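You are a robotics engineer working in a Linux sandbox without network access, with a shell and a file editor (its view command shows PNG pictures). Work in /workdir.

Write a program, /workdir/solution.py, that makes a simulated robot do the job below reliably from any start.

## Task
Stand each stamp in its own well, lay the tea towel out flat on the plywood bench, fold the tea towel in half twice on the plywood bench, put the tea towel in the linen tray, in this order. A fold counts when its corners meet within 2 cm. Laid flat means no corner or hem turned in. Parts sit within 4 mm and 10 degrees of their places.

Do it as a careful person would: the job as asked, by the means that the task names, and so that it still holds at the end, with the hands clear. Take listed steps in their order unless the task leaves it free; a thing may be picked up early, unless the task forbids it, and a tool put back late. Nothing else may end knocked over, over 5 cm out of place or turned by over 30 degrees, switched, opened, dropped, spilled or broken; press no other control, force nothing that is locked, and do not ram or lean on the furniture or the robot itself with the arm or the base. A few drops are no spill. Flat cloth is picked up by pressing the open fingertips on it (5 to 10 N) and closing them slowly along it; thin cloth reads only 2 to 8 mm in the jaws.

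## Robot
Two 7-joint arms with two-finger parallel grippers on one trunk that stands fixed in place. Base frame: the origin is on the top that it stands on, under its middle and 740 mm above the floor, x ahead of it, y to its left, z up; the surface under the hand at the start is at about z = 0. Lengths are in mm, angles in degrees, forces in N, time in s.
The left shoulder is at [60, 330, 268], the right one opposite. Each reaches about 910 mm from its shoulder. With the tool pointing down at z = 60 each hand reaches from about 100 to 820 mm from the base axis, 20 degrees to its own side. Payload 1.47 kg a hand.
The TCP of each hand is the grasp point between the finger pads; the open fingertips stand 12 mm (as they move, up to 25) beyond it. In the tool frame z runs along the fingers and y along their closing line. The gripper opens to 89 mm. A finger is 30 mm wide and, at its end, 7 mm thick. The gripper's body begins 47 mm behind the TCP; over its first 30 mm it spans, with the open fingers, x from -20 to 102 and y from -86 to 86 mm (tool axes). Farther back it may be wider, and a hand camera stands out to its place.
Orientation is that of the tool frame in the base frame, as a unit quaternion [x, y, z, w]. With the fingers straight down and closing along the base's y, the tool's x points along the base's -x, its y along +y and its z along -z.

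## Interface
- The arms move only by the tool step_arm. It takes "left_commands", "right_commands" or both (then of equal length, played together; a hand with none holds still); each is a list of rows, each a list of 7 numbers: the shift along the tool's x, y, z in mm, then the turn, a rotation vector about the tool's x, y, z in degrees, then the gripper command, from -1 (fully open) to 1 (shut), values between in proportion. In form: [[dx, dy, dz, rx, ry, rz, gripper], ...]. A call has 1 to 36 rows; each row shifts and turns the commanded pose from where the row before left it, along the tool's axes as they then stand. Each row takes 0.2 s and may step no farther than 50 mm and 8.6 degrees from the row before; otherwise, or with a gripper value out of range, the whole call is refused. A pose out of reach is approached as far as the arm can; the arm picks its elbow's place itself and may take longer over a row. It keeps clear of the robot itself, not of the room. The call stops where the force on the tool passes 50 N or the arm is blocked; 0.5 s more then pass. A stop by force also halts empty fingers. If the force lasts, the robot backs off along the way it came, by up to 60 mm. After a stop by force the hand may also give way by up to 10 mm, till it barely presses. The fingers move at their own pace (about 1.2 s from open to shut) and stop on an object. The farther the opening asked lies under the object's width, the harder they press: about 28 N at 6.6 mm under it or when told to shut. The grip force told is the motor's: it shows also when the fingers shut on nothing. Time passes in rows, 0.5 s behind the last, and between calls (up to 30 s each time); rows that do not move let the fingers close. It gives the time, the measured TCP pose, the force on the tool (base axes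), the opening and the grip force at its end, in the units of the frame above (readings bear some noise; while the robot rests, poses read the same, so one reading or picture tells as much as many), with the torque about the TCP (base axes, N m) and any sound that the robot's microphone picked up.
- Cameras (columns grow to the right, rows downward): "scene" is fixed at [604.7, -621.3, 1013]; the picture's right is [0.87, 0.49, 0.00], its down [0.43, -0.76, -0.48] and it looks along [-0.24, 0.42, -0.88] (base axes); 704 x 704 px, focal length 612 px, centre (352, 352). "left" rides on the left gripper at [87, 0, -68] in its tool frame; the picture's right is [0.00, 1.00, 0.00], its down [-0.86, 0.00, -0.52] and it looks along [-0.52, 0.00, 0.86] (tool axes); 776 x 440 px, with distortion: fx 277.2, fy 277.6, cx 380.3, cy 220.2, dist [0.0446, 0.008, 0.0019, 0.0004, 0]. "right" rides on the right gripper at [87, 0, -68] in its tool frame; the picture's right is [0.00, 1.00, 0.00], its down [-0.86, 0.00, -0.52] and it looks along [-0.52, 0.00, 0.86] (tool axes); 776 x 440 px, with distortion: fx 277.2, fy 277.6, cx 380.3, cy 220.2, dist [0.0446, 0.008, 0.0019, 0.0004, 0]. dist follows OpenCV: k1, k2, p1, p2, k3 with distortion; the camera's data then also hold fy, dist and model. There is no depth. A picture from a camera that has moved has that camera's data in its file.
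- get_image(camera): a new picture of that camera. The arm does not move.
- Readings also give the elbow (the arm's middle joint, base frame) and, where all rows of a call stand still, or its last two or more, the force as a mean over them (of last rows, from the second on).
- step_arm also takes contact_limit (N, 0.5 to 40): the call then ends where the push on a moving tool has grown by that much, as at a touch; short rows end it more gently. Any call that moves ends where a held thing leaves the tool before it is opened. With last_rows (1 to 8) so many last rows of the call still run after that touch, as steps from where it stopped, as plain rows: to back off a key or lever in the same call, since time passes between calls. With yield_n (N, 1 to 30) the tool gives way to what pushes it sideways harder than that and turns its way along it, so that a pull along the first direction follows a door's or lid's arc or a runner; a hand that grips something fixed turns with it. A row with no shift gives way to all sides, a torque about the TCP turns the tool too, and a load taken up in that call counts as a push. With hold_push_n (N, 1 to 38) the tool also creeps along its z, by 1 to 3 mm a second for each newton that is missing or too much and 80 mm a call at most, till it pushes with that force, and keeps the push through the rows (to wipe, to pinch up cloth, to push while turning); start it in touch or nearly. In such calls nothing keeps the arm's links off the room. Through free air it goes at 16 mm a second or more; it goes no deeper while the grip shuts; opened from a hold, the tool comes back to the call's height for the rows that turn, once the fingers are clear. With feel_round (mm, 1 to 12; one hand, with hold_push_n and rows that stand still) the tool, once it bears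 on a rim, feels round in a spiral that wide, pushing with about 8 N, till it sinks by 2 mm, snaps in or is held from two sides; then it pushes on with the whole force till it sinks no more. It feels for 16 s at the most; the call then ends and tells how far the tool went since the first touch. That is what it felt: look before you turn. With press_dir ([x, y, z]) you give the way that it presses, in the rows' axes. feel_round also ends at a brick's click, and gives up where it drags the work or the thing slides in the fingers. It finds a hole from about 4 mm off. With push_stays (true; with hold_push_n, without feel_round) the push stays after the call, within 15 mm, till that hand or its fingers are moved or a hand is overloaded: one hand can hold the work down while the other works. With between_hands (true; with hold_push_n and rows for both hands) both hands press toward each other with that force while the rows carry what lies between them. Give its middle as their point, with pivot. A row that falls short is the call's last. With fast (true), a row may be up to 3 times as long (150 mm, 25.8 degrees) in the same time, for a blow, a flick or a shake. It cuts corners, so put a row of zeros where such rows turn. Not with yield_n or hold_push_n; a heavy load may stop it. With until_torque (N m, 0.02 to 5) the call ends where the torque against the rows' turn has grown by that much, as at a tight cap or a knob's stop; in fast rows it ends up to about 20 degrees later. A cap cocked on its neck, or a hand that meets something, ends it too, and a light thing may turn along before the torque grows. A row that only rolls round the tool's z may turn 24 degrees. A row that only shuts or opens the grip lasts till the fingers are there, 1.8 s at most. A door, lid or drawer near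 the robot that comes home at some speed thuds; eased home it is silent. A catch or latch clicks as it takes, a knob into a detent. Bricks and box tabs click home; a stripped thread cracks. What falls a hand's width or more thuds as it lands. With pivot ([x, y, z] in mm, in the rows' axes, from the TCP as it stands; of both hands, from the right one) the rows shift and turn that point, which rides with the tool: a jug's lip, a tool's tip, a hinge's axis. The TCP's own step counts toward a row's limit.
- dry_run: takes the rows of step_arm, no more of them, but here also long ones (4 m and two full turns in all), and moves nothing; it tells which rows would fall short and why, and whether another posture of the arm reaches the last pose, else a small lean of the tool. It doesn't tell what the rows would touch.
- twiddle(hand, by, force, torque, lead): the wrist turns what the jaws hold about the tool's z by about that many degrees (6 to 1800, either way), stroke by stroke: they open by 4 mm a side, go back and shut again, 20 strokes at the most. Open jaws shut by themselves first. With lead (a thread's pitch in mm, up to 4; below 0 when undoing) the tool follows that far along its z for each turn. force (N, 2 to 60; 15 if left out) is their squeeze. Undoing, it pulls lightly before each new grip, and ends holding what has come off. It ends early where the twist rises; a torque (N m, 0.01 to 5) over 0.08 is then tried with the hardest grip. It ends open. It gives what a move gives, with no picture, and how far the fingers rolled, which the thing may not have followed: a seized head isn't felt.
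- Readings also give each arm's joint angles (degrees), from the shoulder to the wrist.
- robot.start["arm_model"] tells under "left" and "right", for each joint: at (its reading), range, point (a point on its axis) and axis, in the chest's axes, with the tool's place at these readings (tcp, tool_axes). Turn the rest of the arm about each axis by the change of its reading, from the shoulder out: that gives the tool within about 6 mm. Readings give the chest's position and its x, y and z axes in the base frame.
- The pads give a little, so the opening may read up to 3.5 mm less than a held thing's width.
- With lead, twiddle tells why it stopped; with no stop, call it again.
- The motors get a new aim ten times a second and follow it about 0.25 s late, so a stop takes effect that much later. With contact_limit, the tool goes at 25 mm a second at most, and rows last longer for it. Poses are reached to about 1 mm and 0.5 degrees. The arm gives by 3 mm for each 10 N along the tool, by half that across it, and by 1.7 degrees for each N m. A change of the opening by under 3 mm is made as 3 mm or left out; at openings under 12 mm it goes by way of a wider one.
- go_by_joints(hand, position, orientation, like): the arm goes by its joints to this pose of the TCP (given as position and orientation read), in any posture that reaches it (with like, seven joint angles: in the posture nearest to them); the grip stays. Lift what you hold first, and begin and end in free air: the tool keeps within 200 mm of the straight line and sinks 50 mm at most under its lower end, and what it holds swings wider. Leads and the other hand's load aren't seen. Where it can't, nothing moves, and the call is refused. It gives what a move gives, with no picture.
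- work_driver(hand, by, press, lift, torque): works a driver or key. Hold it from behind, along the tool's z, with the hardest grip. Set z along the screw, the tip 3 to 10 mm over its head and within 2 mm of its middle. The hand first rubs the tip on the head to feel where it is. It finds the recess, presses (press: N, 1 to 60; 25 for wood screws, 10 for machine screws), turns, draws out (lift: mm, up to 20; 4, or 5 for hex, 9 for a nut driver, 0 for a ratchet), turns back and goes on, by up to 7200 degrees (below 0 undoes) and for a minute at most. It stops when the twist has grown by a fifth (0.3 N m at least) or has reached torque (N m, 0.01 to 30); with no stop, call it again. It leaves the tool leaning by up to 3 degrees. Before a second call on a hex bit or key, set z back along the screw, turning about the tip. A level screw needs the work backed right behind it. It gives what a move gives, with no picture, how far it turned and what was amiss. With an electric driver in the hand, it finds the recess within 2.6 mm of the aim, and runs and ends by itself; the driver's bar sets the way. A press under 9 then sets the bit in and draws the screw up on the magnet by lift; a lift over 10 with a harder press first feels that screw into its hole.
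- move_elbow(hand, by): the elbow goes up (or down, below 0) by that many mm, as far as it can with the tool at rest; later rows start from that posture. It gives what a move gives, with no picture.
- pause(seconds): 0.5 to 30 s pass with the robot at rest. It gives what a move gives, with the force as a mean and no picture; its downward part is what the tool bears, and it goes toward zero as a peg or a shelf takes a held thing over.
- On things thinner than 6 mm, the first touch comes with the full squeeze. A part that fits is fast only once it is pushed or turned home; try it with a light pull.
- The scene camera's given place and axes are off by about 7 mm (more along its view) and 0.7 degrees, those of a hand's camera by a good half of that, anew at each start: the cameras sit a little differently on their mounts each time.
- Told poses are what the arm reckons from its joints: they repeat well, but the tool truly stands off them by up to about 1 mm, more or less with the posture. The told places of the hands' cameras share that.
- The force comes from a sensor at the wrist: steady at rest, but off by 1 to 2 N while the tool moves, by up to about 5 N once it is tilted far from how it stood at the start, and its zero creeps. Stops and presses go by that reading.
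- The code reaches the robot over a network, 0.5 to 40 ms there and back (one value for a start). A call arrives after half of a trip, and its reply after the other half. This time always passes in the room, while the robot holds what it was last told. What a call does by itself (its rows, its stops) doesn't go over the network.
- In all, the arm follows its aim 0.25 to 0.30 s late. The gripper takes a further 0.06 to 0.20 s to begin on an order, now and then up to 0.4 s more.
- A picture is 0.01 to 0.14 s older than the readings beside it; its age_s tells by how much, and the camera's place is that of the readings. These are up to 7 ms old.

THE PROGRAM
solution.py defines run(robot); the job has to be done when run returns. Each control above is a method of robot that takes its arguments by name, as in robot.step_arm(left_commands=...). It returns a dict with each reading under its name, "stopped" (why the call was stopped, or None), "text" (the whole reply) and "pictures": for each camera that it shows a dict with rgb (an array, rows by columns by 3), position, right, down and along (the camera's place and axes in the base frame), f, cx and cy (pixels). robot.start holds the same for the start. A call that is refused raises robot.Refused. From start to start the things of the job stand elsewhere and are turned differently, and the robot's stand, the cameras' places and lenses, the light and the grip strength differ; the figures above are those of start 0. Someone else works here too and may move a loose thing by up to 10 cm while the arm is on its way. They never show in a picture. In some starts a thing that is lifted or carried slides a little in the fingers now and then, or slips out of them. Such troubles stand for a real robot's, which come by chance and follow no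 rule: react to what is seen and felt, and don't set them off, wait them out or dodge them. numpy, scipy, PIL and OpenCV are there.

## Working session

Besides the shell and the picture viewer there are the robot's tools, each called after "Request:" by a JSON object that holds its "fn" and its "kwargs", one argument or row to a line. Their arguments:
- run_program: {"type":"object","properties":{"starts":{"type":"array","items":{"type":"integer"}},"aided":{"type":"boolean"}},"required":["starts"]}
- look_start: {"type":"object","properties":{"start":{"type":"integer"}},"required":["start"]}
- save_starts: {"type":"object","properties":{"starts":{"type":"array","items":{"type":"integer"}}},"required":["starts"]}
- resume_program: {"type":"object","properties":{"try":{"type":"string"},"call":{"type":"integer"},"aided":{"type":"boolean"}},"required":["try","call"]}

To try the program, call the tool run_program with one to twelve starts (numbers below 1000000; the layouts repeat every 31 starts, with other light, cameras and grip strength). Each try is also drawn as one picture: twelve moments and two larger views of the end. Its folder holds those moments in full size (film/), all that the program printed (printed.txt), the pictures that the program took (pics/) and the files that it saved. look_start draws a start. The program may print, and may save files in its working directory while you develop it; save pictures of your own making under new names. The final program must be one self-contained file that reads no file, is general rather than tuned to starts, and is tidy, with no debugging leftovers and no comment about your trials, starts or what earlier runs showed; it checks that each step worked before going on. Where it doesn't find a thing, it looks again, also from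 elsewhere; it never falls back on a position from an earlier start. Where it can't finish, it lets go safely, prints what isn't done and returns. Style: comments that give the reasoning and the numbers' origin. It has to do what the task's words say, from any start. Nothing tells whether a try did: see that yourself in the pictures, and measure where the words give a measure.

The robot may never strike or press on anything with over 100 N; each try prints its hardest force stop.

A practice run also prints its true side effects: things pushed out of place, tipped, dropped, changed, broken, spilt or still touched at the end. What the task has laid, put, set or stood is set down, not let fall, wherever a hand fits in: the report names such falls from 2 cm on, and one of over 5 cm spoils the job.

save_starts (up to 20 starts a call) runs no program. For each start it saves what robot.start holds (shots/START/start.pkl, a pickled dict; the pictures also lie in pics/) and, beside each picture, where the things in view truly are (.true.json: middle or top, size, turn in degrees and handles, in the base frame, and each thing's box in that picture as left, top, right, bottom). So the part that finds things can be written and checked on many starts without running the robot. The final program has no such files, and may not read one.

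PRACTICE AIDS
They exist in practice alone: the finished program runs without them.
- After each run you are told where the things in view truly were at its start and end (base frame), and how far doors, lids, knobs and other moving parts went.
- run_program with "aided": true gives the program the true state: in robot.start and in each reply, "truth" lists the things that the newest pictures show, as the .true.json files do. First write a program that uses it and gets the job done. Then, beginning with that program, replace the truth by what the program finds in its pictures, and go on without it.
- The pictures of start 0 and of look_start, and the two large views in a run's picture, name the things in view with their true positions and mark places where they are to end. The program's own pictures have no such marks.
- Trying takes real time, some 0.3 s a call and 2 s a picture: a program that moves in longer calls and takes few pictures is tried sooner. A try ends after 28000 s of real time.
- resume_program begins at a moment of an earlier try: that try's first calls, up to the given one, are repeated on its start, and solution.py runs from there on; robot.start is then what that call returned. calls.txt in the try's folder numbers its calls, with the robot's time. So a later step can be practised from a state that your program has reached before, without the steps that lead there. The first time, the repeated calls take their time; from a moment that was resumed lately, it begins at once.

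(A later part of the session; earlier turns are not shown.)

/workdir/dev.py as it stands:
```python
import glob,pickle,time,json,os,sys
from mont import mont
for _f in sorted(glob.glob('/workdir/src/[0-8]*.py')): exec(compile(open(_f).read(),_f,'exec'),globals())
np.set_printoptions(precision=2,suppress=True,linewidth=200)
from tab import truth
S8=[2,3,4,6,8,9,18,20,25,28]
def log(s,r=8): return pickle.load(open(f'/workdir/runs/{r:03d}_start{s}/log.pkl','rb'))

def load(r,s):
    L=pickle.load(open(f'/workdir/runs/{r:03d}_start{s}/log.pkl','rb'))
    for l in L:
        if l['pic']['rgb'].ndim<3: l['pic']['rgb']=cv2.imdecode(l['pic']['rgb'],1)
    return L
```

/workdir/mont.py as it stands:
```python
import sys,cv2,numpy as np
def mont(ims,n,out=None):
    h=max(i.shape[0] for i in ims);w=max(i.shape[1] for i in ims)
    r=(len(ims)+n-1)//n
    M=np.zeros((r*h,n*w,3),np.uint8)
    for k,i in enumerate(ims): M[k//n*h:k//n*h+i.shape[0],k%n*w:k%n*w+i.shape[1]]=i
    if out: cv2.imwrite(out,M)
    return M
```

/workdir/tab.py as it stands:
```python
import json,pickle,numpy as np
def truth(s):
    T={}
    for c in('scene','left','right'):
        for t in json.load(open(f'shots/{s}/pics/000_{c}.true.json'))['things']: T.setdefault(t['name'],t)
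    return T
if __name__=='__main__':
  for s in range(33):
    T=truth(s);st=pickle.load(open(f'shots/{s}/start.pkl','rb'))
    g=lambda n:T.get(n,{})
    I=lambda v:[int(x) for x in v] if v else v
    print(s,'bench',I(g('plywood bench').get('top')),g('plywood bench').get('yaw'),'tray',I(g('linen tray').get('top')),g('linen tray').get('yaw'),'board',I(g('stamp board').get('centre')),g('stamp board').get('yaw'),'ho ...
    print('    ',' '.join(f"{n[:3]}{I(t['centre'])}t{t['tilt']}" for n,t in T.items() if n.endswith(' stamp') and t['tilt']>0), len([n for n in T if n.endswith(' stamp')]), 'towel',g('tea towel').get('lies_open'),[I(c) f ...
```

```bash
cd /workdir && sed -n 90,260p runs/028_start0/notes.txt | grep -v "^     pic" | cut -c1-200 | grep -v "elbow" | head -150; python3 - <<'E'
from dev import *
L=load(28,0);print([(i,l.get('tag'),l['cam'][0]) for i,l in enumerate(L)])
E
```

```text
     t 165.0 #68 l[344.9, 61.1, 58.3, -180.0, -0.0, -0.1] w49.7 F[0.2, 0.2, 0.1] E[144, 316, 552] r[348.8, -150.9, 58.3, -180.0, 0.0, -0.0] w50.4 F[0.1, 0.0, -0.1] E[64, -285, 562] 
     t 166.7 #69 l[344.9, 61.2, 30.4, -180.0, -0.0, -0.1] w49.7 F[0.1, 0.1, 0.3] E[179, 318, 541] r[349.0, -151.1, 30.6, -180.0, 0.0, -0.0] w50.4 F[0.3, -0.1, 0.1] E[108, -305, 560] 
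     t 168.1 #70 l[344.8, 61.9, 24.3, -179.9, -0.1, -0.3] w49.7 F[0.0, 0.4, 1.8] E[184, 317, 538] r[348.7, -151.0, 24.3, -180.1, 0.1, -0.1] w50.4 F[-0.2, 0.3, 1.6] E[121, -310, 559] 
     t 170.2 #71 l[311.5, 60.9, 24.4, -179.9, 0.0, -0.3] w50.0 F[0.4, 1.5, 6.9] E[162, 312, 547] r[315.4, -151.0, 24.2, -180.0, 0.2, 0.0] w50.4 F[0.4, 0.4, 3.5] E[80, -291, 561] 
     t 171.8 #72 l[311.2, 61.1, 54.0, -179.9, 0.0, -0.2] w49.7 F[0.1, 0.3, 0.0] E[106, 296, 559] r[315.3, -151.0, 54.0, -180.0, 0.2, 0.0] w50.4 F[-0.1, -0.1, 0.1] E[30, -279, 560] 
     t 176.6 #74 l[399.9, 220.5, 299.6, -240.1, 0.1, 0.0] w88.4 F[0.0, -0.1, 0.1] E[-21, 298, 553] r[380.2, -429.9, 379.8, -200.0, -0.1, 0.0] w88.7 F[-0.1, -0.2, 0.2] E[-26, -331, 553] 
     t 179.4 #76 l[389.8, -9.9, 389.7, -270.0, 16.0, 0.1] w88.4 F[0.0, 0.1, -0.8] E[45, 303, 563] 
  TRUTH S (0.91, 23.0, [[586, -221, 3], [226, -197, 19], [222, 104, 11], [577, 83, 10]])
EXP seen inf (0.91, [361, 355, 304, 301, 488, 449]) [370. -55.] 603.0
     t 183.5 #78 l[399.9, 220.4, 299.8, -240.0, 0.1, 0.1] w88.4 F[0.2, 0.2, 0.0] E[-20, 301, 553] 
     t 187.7 #80 l[532.3, 42.7, 58.3, -179.9, 0.1, 0.0] w50.0 F[0.0, 0.5, 0.4] E[253, 292, 491] r[532.6, -177.4, 58.4, -179.9, 0.0, 0.0] w50.0 F[0.1, 0.0, 0.3] E[204, -296, 526] 
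     t 189.4 #81 l[532.2, 42.6, 30.2, -179.9, 0.1, 0.0] w50.0 F[0.3, 0.3, 0.1] E[265, 288, 480] r[532.7, -177.5, 30.2, -179.8, -0.0, 0.0] w50.0 F[0.3, -0.1, 0.0] E[219, -292, 516] 
     t 190.8 #82 l[532.1, 43.0, 24.4, -180.0, 0.2, 0.0] w50.0 F[-0.3, 0.3, 2.2] E[266, 287, 477] r[532.8, -177.5, 24.4, -179.5, -0.0, 0.1] w50.0 F[0.5, 0.1, 2.1] E[223, -291, 513] 
     t 193.5 #83 l[581.6, 55.0, 24.2, -179.9, 0.2, 0.0] w50.4 F[-1.3, 0.0, 4.1] E[286, 286, 455] r[581.7, -165.3, 24.2, -180.3, 0.0, 0.3] w50.4 F[-0.8, -0.8, 4.5] E[253, -284, 490] 
     t 195.1 #84 l[581.4, 55.2, 53.6, -179.9, 0.2, 0.0] w50.0 F[0.0, 0.3, 0.0] E[277, 290, 468] r[581.4, -165.2, 53.8, -180.3, 0.0, 0.3] w50.0 F[0.2, -0.1, 0.1] E[239, -287, 502] 
  TRUTH out (0.91, 23.0, [[631, -210, -10], [272, -184, 19], [267, 116, 11], [628, 95, 5]])
EXP out [[-3,-5,5],[2,0,-10]]
     t 199.4 #87 l[627.0, 114.2, 86.2, -180.0, -0.1, 55.0] w75.2 F[-0.4, -0.5, -2.3] E[287, 410, 443] r[627.0, -224.0, 86.2, -180.0, -0.1, -55.1] w74.3 F[0.0, 0.6, 0.5] E[276, -394, 461] 
     t 203.4 #88 l[626.8, 114.1, -0.7, -180.1, -0.0, 55.0] w75.2 F[1.6, -1.4, -1.4] E[317, 413, 393] r[627.0, -223.9, -0.9, -180.0, -0.1, -55.0] w74.3 F[0.0, 0.7, 0.7] E[308, -402, 413] 
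  TRUTH beside (0.91, 23.0, [[631, -210, -10], [272, -184, 19], [267, 116, 11], [628, 95, 5]])
     t 205.5 #90 l[626.9, 74.0, -0.6, -180.0, -0.1, 55.0] w75.2 F[1.0, -0.4, -1.9] E[325, 394, 387] r[626.9, -183.9, -0.7, -179.9, -0.0, -55.0] w74.3 F[0.6, 0.3, 0.7] E[311, -389, 415] 
     t 208.5 #91 l[627.0, 99.5, 15.9, -180.1, -0.0, 55.0] w2.0 F[-0.1, -1.4, -2.0] E[314, 405, 401] r[627.1, -208.8, 16.5, -179.9, 0.0, -55.1] w2.0 F[-0.5, 2.5, 5.0] E[304, -397, 425] 
     t 209.3 #92 l[627.0, 99.6, 15.7, -180.1, -0.0, 55.0] w2.0 F[-0.3, -1.4, -1.9] E[314, 405, 401] r[627.1, -208.5, 16.8, -179.9, 0.0, -55.2] w2.0 F[-0.4, 2.4, 5.2] E[304, -397, 425] 
  TRUTH held (0.91, 23.0, [[633, -207, 18], [272, -184, 19], [267, 116, 11], [626, 96, 12]])
EXP face l 2.0 [[-1,-1,-19]]
EXP face r 2.0 [[6,-2,-24]]
     t 218.5 #95 l[586.1, 98.7, 392.8, -290.5, 57.9, -29.5] w2.0 F[-1.1, -3.4, -3.1] E[118, 326, 560] r[585.9, -207.0, 392.3, -69.4, 57.9, 29.5] w2.0 F[0.1, 3.3, 0.5] E[120, -343, 559] 
     t 220.2 #96 l[624.0, 98.7, 453.8, -305.2, 53.0, -47.2] w2.0 F[-1.5, -3.4, -2.8] E[133, 328, 557] r[624.0, -207.1, 453.7, -54.7, 53.0, 47.2] w2.0 F[0.3, 3.5, 0.5] E[135, -352, 555] 
  TRUTH hang (0.06, 456.0, [[623, -204, 456], [638, -193, 19], [640, 115, 16], [626, 95, 449]])
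     t 228.2 #98 l[286.6, 96.0, 166.2, -262.9, 51.0, 22.2] w2.0 F[0.3, -5.6, -2.4] E[17, 311, 562] r[286.3, -204.7, 165.9, -96.9, 50.9, -22.1] w2.0 F[0.0, 6.3, 0.5] E[31, -276, 558] 
     t 230.5 #99 l[249.8, 95.8, 93.8, -295.3, 55.4, 0.1] w2.0 F[0.6, -4.4, -2.4] E[77, 314, 564] r[249.5, -204.5, 93.8, -64.7, 55.4, -0.1] w2.0 F[-0.1, 4.8, 0.6] E[79, -313, 565] 
  TRUTH low (0.9, 96.0, [[249, -203, 96], [626, -194, -9], [625, 112, -18], [248, 93, 89]])
     t 233.2 #101 l[249.8, 95.8, 93.7, -295.2, 55.4, 0.0] w30.1 F[0.4, -0.3, -2.2] E[77, 314, 564] r[249.4, -204.4, 93.7, -64.8, 55.5, -0.1] w30.1 F[0.0, 0.8, 0.6] E[80, -314, 565] 
     t 239.4 #102 l[402.9, 119.8, 221.2, -216.1, 18.7, 23.8] w50.8 F[-0.3, 0.0, -1.3] E[1, 287, 557] r[403.0, -228.7, 221.1, -144.0, 18.7, -23.8] w49.1 F[0.0, 0.3, 0.4] E[9, -229, 544] 
  TRUTH over (0.97, 9.0, [[194, -216, 5], [626, -194, -13], [624, 113, -16], [194, 84, 1]])
EXP over [[27,113,-16],[27,-194,-13],[-409,84,1],[-409,-216,5]] 0.97
     t 245.9 #106 l[400.0, 220.0, 300.0, -240.1, -0.0, -0.1] w88.7 F[0.2, 0.3, -0.1] E[-13, 327, 557] r[380.0, -430.0, 380.0, -200.0, 0.0, 0.1] w88.7 F[0.2, 0.3, 0.3] E[-7, -267, 551] 
     t 249.3 #107 l[283.9, 39.0, 58.3, -180.1, -0.0, 0.0] w50.4 F[0.1, 0.4, 0.0] E[90, 288, 561] r[283.9, -171.1, 58.4, -180.0, 0.1, 0.0] w50.0 F[0.3, 0.0, 0.5] E[-35, -268, 542] 
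     t 250.9 #108 l[283.9, 39.1, 30.3, -179.9, -0.0, 0.0] w50.4 F[0.0, 0.3, 0.0] E[128, 285, 554] r[284.0, -171.2, 30.4, -180.0, 0.1, 0.0] w50.0 F[-0.1, 0.3, 0.4] E[12, -268, 555] 
     t 252.3 #109 l[283.7, 39.0, 24.1, -179.9, -0.0, 0.1] w50.4 F[0.1, 0.6, 2.4] E[136, 284, 552] r[283.8, -171.5, 24.9, -179.9, 0.2, 0.1] w50.0 F[0.1, 0.1, 0.6] E[22, -269, 556] 
     t 254.9 #110 l[239.5, 39.0, 24.1, -179.8, -0.0, 0.1] w50.4 F[1.2, 0.3, 3.3] E[106, 283, 558] r[241.1, -170.4, 24.7, -179.8, -2.7, -0.0] w50.0 F[0.2, 0.7, 3.7] E[-17, -278, 550] 
     t 256.4 #111 l[239.4, 39.2, 53.8, -179.8, -0.0, 0.1] w50.4 F[0.1, 0.2, -0.2] E[58, 290, 562] r[240.8, -170.6, 54.4, -179.8, -2.8, -0.0] w50.0 F[-0.1, 0.1, -0.2] E[-68, -286, 533] 
     t 261.6 #113 l[400.0, 219.8, 300.0, -240.0, -0.0, -0.0] w88.7 F[0.0, 0.2, 0.1] E[-12, 334, 557] r[379.8, -430.1, 379.7, -200.0, -0.1, 0.0] w88.4 F[0.1, 0.1, 0.2] E[-33, -376, 547] 
     t 263.7 #114 l[389.7, -10.6, 389.6, -270.1, 15.9, -0.0] w88.7 F[0.1, 0.1, -0.7] E[56, 316, 565] 
  TRUTH S (1.0, 8.0, [[151, -217, 4], [589, -197, 1], [590, 113, 1], [151, 87, 1]])
EXP seen 1.4 (1.0, [438, 439, 304, 310, 549, 522]) [370. -55.] 603.0
EXP flat ('face', 80, 130, 20) 2 [[-13,113,1],[-14,-197,1],[-452,87,1],[-452,-217,4]] 1.0
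     t 268.9 #116 l[399.8, 219.9, 299.9, -240.0, -0.0, -0.0] w88.7 F[0.1, 0.3, -0.1] E[-10, 339, 557] 
     t 273.6 #118 l[539.9, 68.1, 58.3, -180.2, 0.0, 0.0] w50.4 F[0.1, 0.0, -0.1] E[234, 270, 502] r[539.0, -152.2, 57.8, -180.2, -0.1, -0.0] w50.0 F[-0.1, 0.1, 0.0] E[212, -283, 520] 
     t 275.2 #119 l[539.9, 68.0, 30.4, -180.2, 0.0, 0.0] w50.4 F[0.0, 0.3, 0.4] E[246, 265, 491] r[539.2, -152.0, 30.2, -180.2, -0.1, -0.0] w50.0 F[0.3, 0.1, 0.0] E[226, -278, 509] 
     t 276.6 #120 l[540.3, 67.6, 24.6, -180.3, -0.0, -0.1] w50.4 F[-0.6, 0.4, 3.0] E[249, 264, 489] r[539.2, -152.8, 24.1, -180.3, -0.2, 0.0] w50.0 F[-0.9, 0.0, 3.5] E[229, -278, 507] 
     t 279.2 #121 l[581.6, 54.7, 24.2, -179.9, 0.0, -0.2] w50.4 F[-1.0, 0.6, 3.6] E[271, 253, 463] r[581.0, -164.6, 24.3, -180.3, -0.2, 0.0] w50.0 F[-1.2, 0.9, 3.5] E[250, -278, 491] 
     t 280.8 #122 l[581.5, 54.7, 53.6, -179.9, 0.0, -0.2] w50.4 F[0.1, 0.4, 0.1] E[261, 258, 475] r[580.8, -164.9, 53.8, -180.3, -0.3, -0.0] w50.0 F[-0.2, 0.0, 0.0] E[238, -283, 501] 
  TRUTH out (1.0, 8.0, [[191, -230, 5], [627, -208, -11], [625, 100, -14], [192, 78, 1]])
EXP out [[-1,0,-14],[-1,2,-11]]
     t 284.1 #124 l[627.0, 114.0, 86.3, -180.1, 0.0, 55.0] w75.2 F[-0.7, -0.4, -2.5] E[285, 383, 455] r[626.9, -224.3, 86.2, -180.0, 0.0, -54.9] w74.9 F[-0.5, 0.7, 0.6] E[277, -387, 462] 
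     t 288.1 #125 l[627.0, 114.0, -0.7, -180.1, -0.0, 55.0] w75.2 F[-0.7, -0.8, -2.3] E[318, 388, 404] r[627.0, -224.2, -0.6, -180.0, 0.0, -54.9] w74.9 F[0.2, 1.0, 0.7] E[309, -396, 416] 
  TRUTH beside (1.0, 8.0, [[191, -230, 5], [627, -208, -11], [625, 100, -14], [192, 78, 1]])
     t 290.2 #127 l[626.9, 74.0, -0.4, -180.0, -0.0, 55.0] w75.2 F[-0.8, -0.3, -2.5] E[322, 372, 400] r[627.0, -184.0, -0.6, -180.0, 0.0, -54.9] w74.9 F[-0.1, 0.8, 0.2] E[311, -381, 418] 
     t 293.1 #128 l[627.0, 99.0, 16.5, -180.1, 0.0, 55.1] w2.0 F[-1.2, -1.7, 2.3] E[313, 383, 413] r[627.0, -209.3, 16.0, -180.0, 0.1, -55.0] w2.0 F[-0.3, 2.1, 0.5] E[304, -390, 428] 
     t 293.9 #129 l[627.0, 98.8, 16.9, -180.1, 0.0, 55.2] w2.0 F[-1.2, -1.7, 2.3] E[313, 383, 413] r[627.0, -209.3, 15.9, -180.0, 0.1, -55.0] w2.0 F[-0.2, 2.3, 0.6] E[304, -390, 428] 
  TRUTH held (1.0, 17.0, [[191, -230, 5], [628, -206, 14], [630, 97, 17], [192, 78, 1]])
EXP face l 2.0 [[3,1,-23]]
EXP face r 2.0 [[1,0,-21]]
     t 303.0 #132 l[585.8, 97.2, 392.3, -290.6, 57.8, -29.6] w2.0 F[-1.2, -3.6, -2.6] E[117, 325, 560] r[586.1, -208.0, 392.7, -69.4, 58.0, 29.6] w2.0 F[0.1, 4.0, 0.1] E[122, -345, 559] 
     t 304.8 #133 l[623.6, 97.2, 453.8, -305.1, 52.9, -47.1] w2.0 F[-1.6, -3.6, -2.8] E[131, 327, 556] r[624.0, -208.1, 453.9, -54.9, 53.0, 47.0] w2.0 F[-0.1, 4.1, 0.1] E[136, -351, 554] 
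  TRUTH hang (0.06, 454.0, [[638, -226, 14], [625, -204, 452], [622, 92, 454], [653, 79, 21]])
     t 312.1 #135 l[309.5, 95.1, 184.0, -233.1, 37.7, 42.6] w2.0 F[0.6, -6.6, -2.4] E[23, 306, 562] r[309.8, -205.9, 184.0, -127.0, 37.7, -42.7] w1.6 F[0.2, 7.2, 0.6] E[38, -288, 562] 
  TRUTH back (0.77, 182.0, [[626, -224, -11], [308, -203, 180], [309, 91, 182], [622, 79, 7]])
  TRUTH back (0.77, 182.0, [[626, -224, -10], [308, -203, 180], [309, 91, 182], [622, 79, 7]])
EXP back [[19,79,7],[25,-224,-10]]
     t 313.6 #138 l[281.4, 95.2, 183.9, -233.0, 37.7, 42.6] w2.0 F[0.5, -6.7, -2.3] E[-9, 304, 555] r[281.4, -205.8, 184.1, -127.0, 37.7, -42.6] w1.6 F[-0.3, 7.5, 0.6] E[10, -271, 556] 
  TRUTH back2 (0.77, 182.0, [[599, -224, 5], [279, -203, 180], [281, 92, 182], [590, 80, 8]])
     t 316.1 #140 l[380.4, 96.7, 217.8, -252.9, 53.8, 14.0] w2.0 F[-0.7, -5.3, -2.6] E[11, 308, 560] r[380.6, -207.1, 217.8, -107.2, 53.7, -14.1] w1.6 F[0.0, 5.3, 0.4] E[27, -284, 559] 
  TRUTH apex (0.54, 216.0, [[599, -224, 5], [380, -204, 213], [381, 94, 216], [590, 80, 8]])
  TRUTH apex (0.54, 216.0, [[599, -224, 5], [380, -204, 213], [380, 93, 216], [590, 80, 8]])
     t 323.1 #143 l[583.7, 78.9, 30.4, -180.0, 0.0, 45.0] w2.0 F[-0.3, -4.4, -1.3] E[276, 311, 472] r[600.8, -222.6, 30.4, -179.9, 0.0, -45.0] w2.0 F[-0.9, 4.8, 0.2] E[275, -383, 467] 
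  TRUTH laid (0.5, 29.0, [[609, -225, 4], [598, -219, 28], [583, 77, 29], [591, 81, 8]])
  TRUTH laid (0.5, 29.0, [[609, -225, 4], [598, -219, 28], [583, 77, 29], [591, 81, 8]])
     t 324.6 #146 l[583.6, 72.5, 36.5, -180.0, 0.0, 44.9] w22.0 F[-0.5, -0.2, -2.1] E[274, 308, 474] r[601.0, -216.2, 36.8, -180.0, 0.1, -45.0] w22.0 F[-0.2, 0.3, 0.5] E[273, -381, 470] 
     t 326.8 #147 l[583.6, 101.1, 64.7, -180.0, -0.0, 44.8] w22.0 F[-0.5, -0.2, -2.2] E[258, 318, 490] r[601.2, -244.9, 65.1, -180.0, 0.1, -45.0] w22.0 F[-0.2, 0.9, 0.3] E[258, -386, 482] 
     t 328.4 #148 l[583.5, 101.4, 134.5, -180.0, -0.0, 44.7] w22.0 F[-0.4, -0.3, -2.0] E[223, 320, 516] r[601.3, -245.1, 135.2, -180.1, 0.1, -44.9] w22.0 F[0.0, 0.8, 0.4] E[228, -378, 508] 
  TRUTH F1 (0.53, 17.0, [[609, -225, 1], [609, -227, 3], [616, 79, -8], [592, 80, 8]])
EXP d 17 a [3,1] low [[-13,80,8],[-4,-224,5]] moved [[2,0],[10,-1]]
EXP F1 [-11,80,8] [27,-1,-16] [0,-2,2] [17,-305,-7] 
     t 332.8 #150 r[380.3, -430.2, 380.2, -200.0, 0.0, 0.1] w88.4 F[0.2, -0.1, 0.3] E[-25, -326, 553] 
     t 337.4 #151 l[499.5, -74.8, 51.4, -270.0, 0.0, 0.0] w79.9 F[0.2, 0.5, 0.2] E[240, 206, 470] 
     t 339.2 #152 l[499.6, -74.8, 21.4, -270.0, 0.0, 0.0] w79.9 F[0.4, 0.3, 0.3] E[248, 199, 457] 
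     t 340.5 #153 l[500.4, -74.7, 17.4, -269.9, 0.2, 0.0] w80.5 F[-0.8, 1.5, 4.5] E[250, 198, 456] 
EXP press -4.096629213483151 [-0.8  1.5  4.5]
     t 344.9 #154 l[400.1, -55.3, 17.3, -269.8, 0.2, -0.2] w80.5 F[1.5, 0.4, 3.5] E[203, 215, 501] 
     t 350.3 #155 l[399.2, -55.6, 17.5, -181.1, -0.1, 0.0] w80.5 F[-0.2, 1.4, 4.7] E[176, 191, 504] 
     t 351.9 #156 l[399.2, -55.3, 52.1, -181.1, -0.1, -0.0] w79.9 F[-0.1, 0.4, 0.1] E[165, 205, 517] 
     t 355.2 #157 l[399.5, 220.0, 300.0, -239.9, 0.0, 0.0] w88.0 F[0.0, 0.4, 0.1] E[10, 398, 553] 
     t 357.3 #158 l[397.8, -10.5, 349.8, -270.0, 15.9, 0.0] w88.0 F[0.0, 0.4, -0.8] E[74, 331, 565] 
  TRUTH F1 (0.53, 16.0, [[559, 40, 1], [560, 40, 3], [258, 78, 1], [255, 51, 7]])
EXP F1b [-348,51,7] [3,27,-6] [1,0,2] [304,-11,-6] 
     t 360.9 #160 l[450.6, -57.1, 51.3, -270.0, -0.0, -0.0] w79.9 F[0.1, 0.4, 0.2] E[173, 178, 497] 
     t 362.7 #161 l[450.5, -57.4, 21.2, -270.0, -0.0, -0.0] w79.9 F[0.0, 0.4, 0.3] E[181, 169, 485] 
     t 364.0 #162 l[450.7, -57.5, 17.5, -270.0, 0.0, -0.2] w80.5 F[-0.8, 1.2, 3.9] E[184, 168, 485] 
EXP press -3.99662921348315 [-0.8  1.2  3.9]
     t 367.6 #163 l[530.1, -55.8, 17.2, -263.5, -0.1, 0.2] w80.8 F[-1.5, 0.6, 4.6] E[222, 157, 447] 
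     t 369.2 #164 l[530.0, -55.4, 51.5, -263.5, -0.1, 0.2] w79.9 F[0.1, 0.3, -0.1] E[215, 166, 461] 
  TRUTH out (0.53, 16.0, [[624, 53, -8], [626, 53, -6], [321, 57, 1], [321, 29, 7]])
EXP outerr [[-1,-2],[-1,-2],[-3,-1],[-3,-2]]
     t 372.6 #166 l[399.3, 219.9, 299.5, -239.9, 0.0, -0.1] w87.1 F[-0.2, -0.2, 0.1] E[10, 403, 551] 
     t 377.7 #168 l[626.9, 67.3, 86.3, -180.0, 0.0, 55.0] w75.2 F[-0.4, -0.4, -2.3] E[276, 261, 461] r[627.1, -177.5, 86.6, -180.0, -0.1, -55.0] w76.3 F[-0.1, 1.0, 0.6] E[280, -352, 467] 
     t 381.7 #169 l[626.9, 67.2, -0.6, -180.0, 0.0, 55.0] w75.2 F[-0.3, -0.6, -2.2] E[309, 257, 414] r[626.9, -177.7, -0.3, -180.0, -0.0, -55.0] w76.3 F[-0.4, 1.0, 0.2] E[313, -357, 421] 
  TRUTH beside (0.53, 16.0, [[624, 53, -8], [626, 53, -6], [321, 57, 1], [321, 29, 7]])
     t 383.8 #171 l[626.9, 27.3, -0.5, -180.0, 0.0, 55.0] w75.2 F[-0.1, 0.0, -2.2] E[306, 240, 409] r[627.2, -137.7, -0.5, -180.0, 0.0, -54.9] w76.3 F[0.1, 0.9, 0.3] E[315, -341, 419] 
     t 386.8 #172 l[627.0, 52.1, 16.3, -179.9, 0.0, 55.1] w3.2 F[-0.5, -3.3, 0.9] E[301, 251, 423] r[627.0, -162.7, 15.9, -180.0, 0.0, -55.0] w2.9 F[-0.1, 2.9, 1.1] E[308, -352, 431] 
     t 387.5 #173 l[626.9, 51.8, 16.6, -179.9, 0.1, 55.1] w2.9 F[-0.6, -3.1, 0.9] E[301, 251, 423] r[627.0, -162.7, 15.9, -180.0, 0.1, -54.9] w2.9 F[-0.2, 3.2, 1.2] E[308, -352, 431] 
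  TRUTH held (0.53, 18.0, [[626, 48, 14], [629, 47, 14], [321, 57, 1], [321, 29, 7]])
EXP face l 2.9 [[-1,0,-20],[2,1,-19]]
EXP face r 2.9 []
EXP held [-282,29,7] [0,28,-6] [3,-1,0] [305,19,7] 
     t 394.2 #175 l[562.5, 49.2, 153.6, -270.0, 55.0, 0.0] w2.9 F[-0.3, -7.3, -2.4] E[210, 279, 520] r[562.8, -160.5, 153.9, -90.0, 55.1, -0.0] w2.3 F[0.0, 7.8, 0.7] E[210, -359, 523] 
  TRUTH apex (0.38, 153.0, [[561, 42, 150], [560, 41, 150], [351, 53, 1], [352, 25, 8]])
  TRUTH apex (0.38, 153.0, [[561, 42, 150], [560, 41, 150], [351, 53, 1], [352, 25, 8]])
EXP apex [-251,25,8] [-1,28,-7] [-1,-1,0] [209,17,142] 
EXP aim [[351,19],[352,-155]] 211 90.40550467184424
     t 403.2 #178 l[350.9, 36.2, 33.2, -341.8, 17.4, -42.3] w2.9 F[0.3, -8.0, -1.5] E[256, 468, 444] r[351.8, -172.2, 33.6, -18.1, 17.4, 42.3] w2.3 F[0.2, 8.7, 0.4] E[116, -587, 407] 
  TRUTH laid (0.26, 33.0, [[351, 31, 29], [351, 32, 28], [352, 55, 1], [351, 27, 4]])
  TRUTH laid (0.26, 33.0, [[351, 31, 29], [351, 32, 28], [352, 55, 1], [351, 27, 4]])
     t 404.7 #181 l[355.4, 29.7, 39.3, -341.7, 17.4, -42.2] w23.9 F[-0.3, -0.3, -1.9] E[254, 465, 448] r[356.5, -165.6, 40.2, -18.1, 17.5, 42.3] w23.6 F[0.0, 0.7, 0.1] E[120, -584, 411] 
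     t 406.9 #182 l[355.5, 58.5, 67.4, -341.6, 17.4, -42.1] w23.9 F[-0.2, -0.4, -2.0] E[210, 500, 460] r[356.7, -194.4, 68.6, -18.1, 17.5, 42.2] w23.6 F[-0.1, 0.8, 0.5] E[66, -592, 409] 
     t 408.5 #183 l[355.5, 58.9, 137.2, -341.6, 17.3, -42.1] w23.9 F[-0.3, -0.1, -1.7] E[152, 520, 477] r[356.8, -194.6, 138.7, -18.1, 17.5, 42.2] w23.6 F[0.0, 0.8, 0.1] E[22, -593, 400] 
  TRUTH F2 (0.28, 25.0, [[342, 31, 12], [338, 30, 6], [353, 54, 1], [351, 26, 3]])
EXP F2 [-252,26,3] [2,28,-2] [-4,-1,-6] [-9,5,9] 28
     t 417.6 #186 r[380.0, -430.2, 380.1, -200.0, 0.0, -0.0] w88.4 F[0.0, 0.3, 0.1] E[-34, -431, 532] 
[(0, None, 'l'), (1, None, 'l'), (2, None, 'l'), (3, None, 'l'), (4, None, 'l'), (5, 'tray', 'r'), (6, 'S', 'l'), (7, 'pinched', 'r'), (8, 'laid', 'l'), (9, 'open', 'l'), (10, 'S', 'l'), (11, 'out', 's'), (12, 'beside', 'l'), (13, 'held', 'r'), (14, 'hang', 'l'), (15, 'low', 'l'), (16, 'over', 's'), (17, 'S', 'l'), (18, 'out', 's'), (19, 'beside', 'l'), (20, 'held', 'r'), (21, 'hang', 'l'), (22, 'low', 'l'), (23, 'over', 's'), (24, 'S', 'l'), (25, 'out', 's'), (26, 'beside', 'l'), (27, 'held', 'r'), (28, 'hang', 'l'), (29, 'back', 'l'), (30, 'back', 'r'), (31, 'back2', 'l'), (32, 'apex', 'l'), (33, 'apex', 'r'), (34, 'laid', 'l'), (35, 'laid', 'r'), (36, 'F1', 's'), (37, 'F1', 'l'), (38, 'out', 's'), (39, 'beside', 'l'), (40, 'held', 'r'), (41, 'apex', 'l'), (42, 'apex', 'r'), (43, 'laid', 'l'), (44, 'laid', 'r'), (45, 'F2', 's'), (46, 'F2', 'l'), (47, 'out', 's'), (48, 'beside', 'l'), (49, 'held', 'r'), (50, 'laid', 'l'), (51, 'laid', 'r'), (52, 'T', 'r')]
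```

```bash
cd /workdir && python3 - <<'E'
from dev import *
L=load(28,0);ims=[]
for i in (28,29,32,33,34,35,40,41,42,43,44,46):
    l=L[i];im=np.ascontiguousarray(l['pic']['rgb'][...,::-1]);im=cv2.resize(im,(600,340),interpolation=cv2.INTER_AREA);cv2.putText(im,'%d %s %s'%(i,l['tag'],l['cam']),(3,14),0,.5,(255,0,0));ims.append(im)
mont(ims,3,'v/a.jpg')
E
```

```text
(no output)
```

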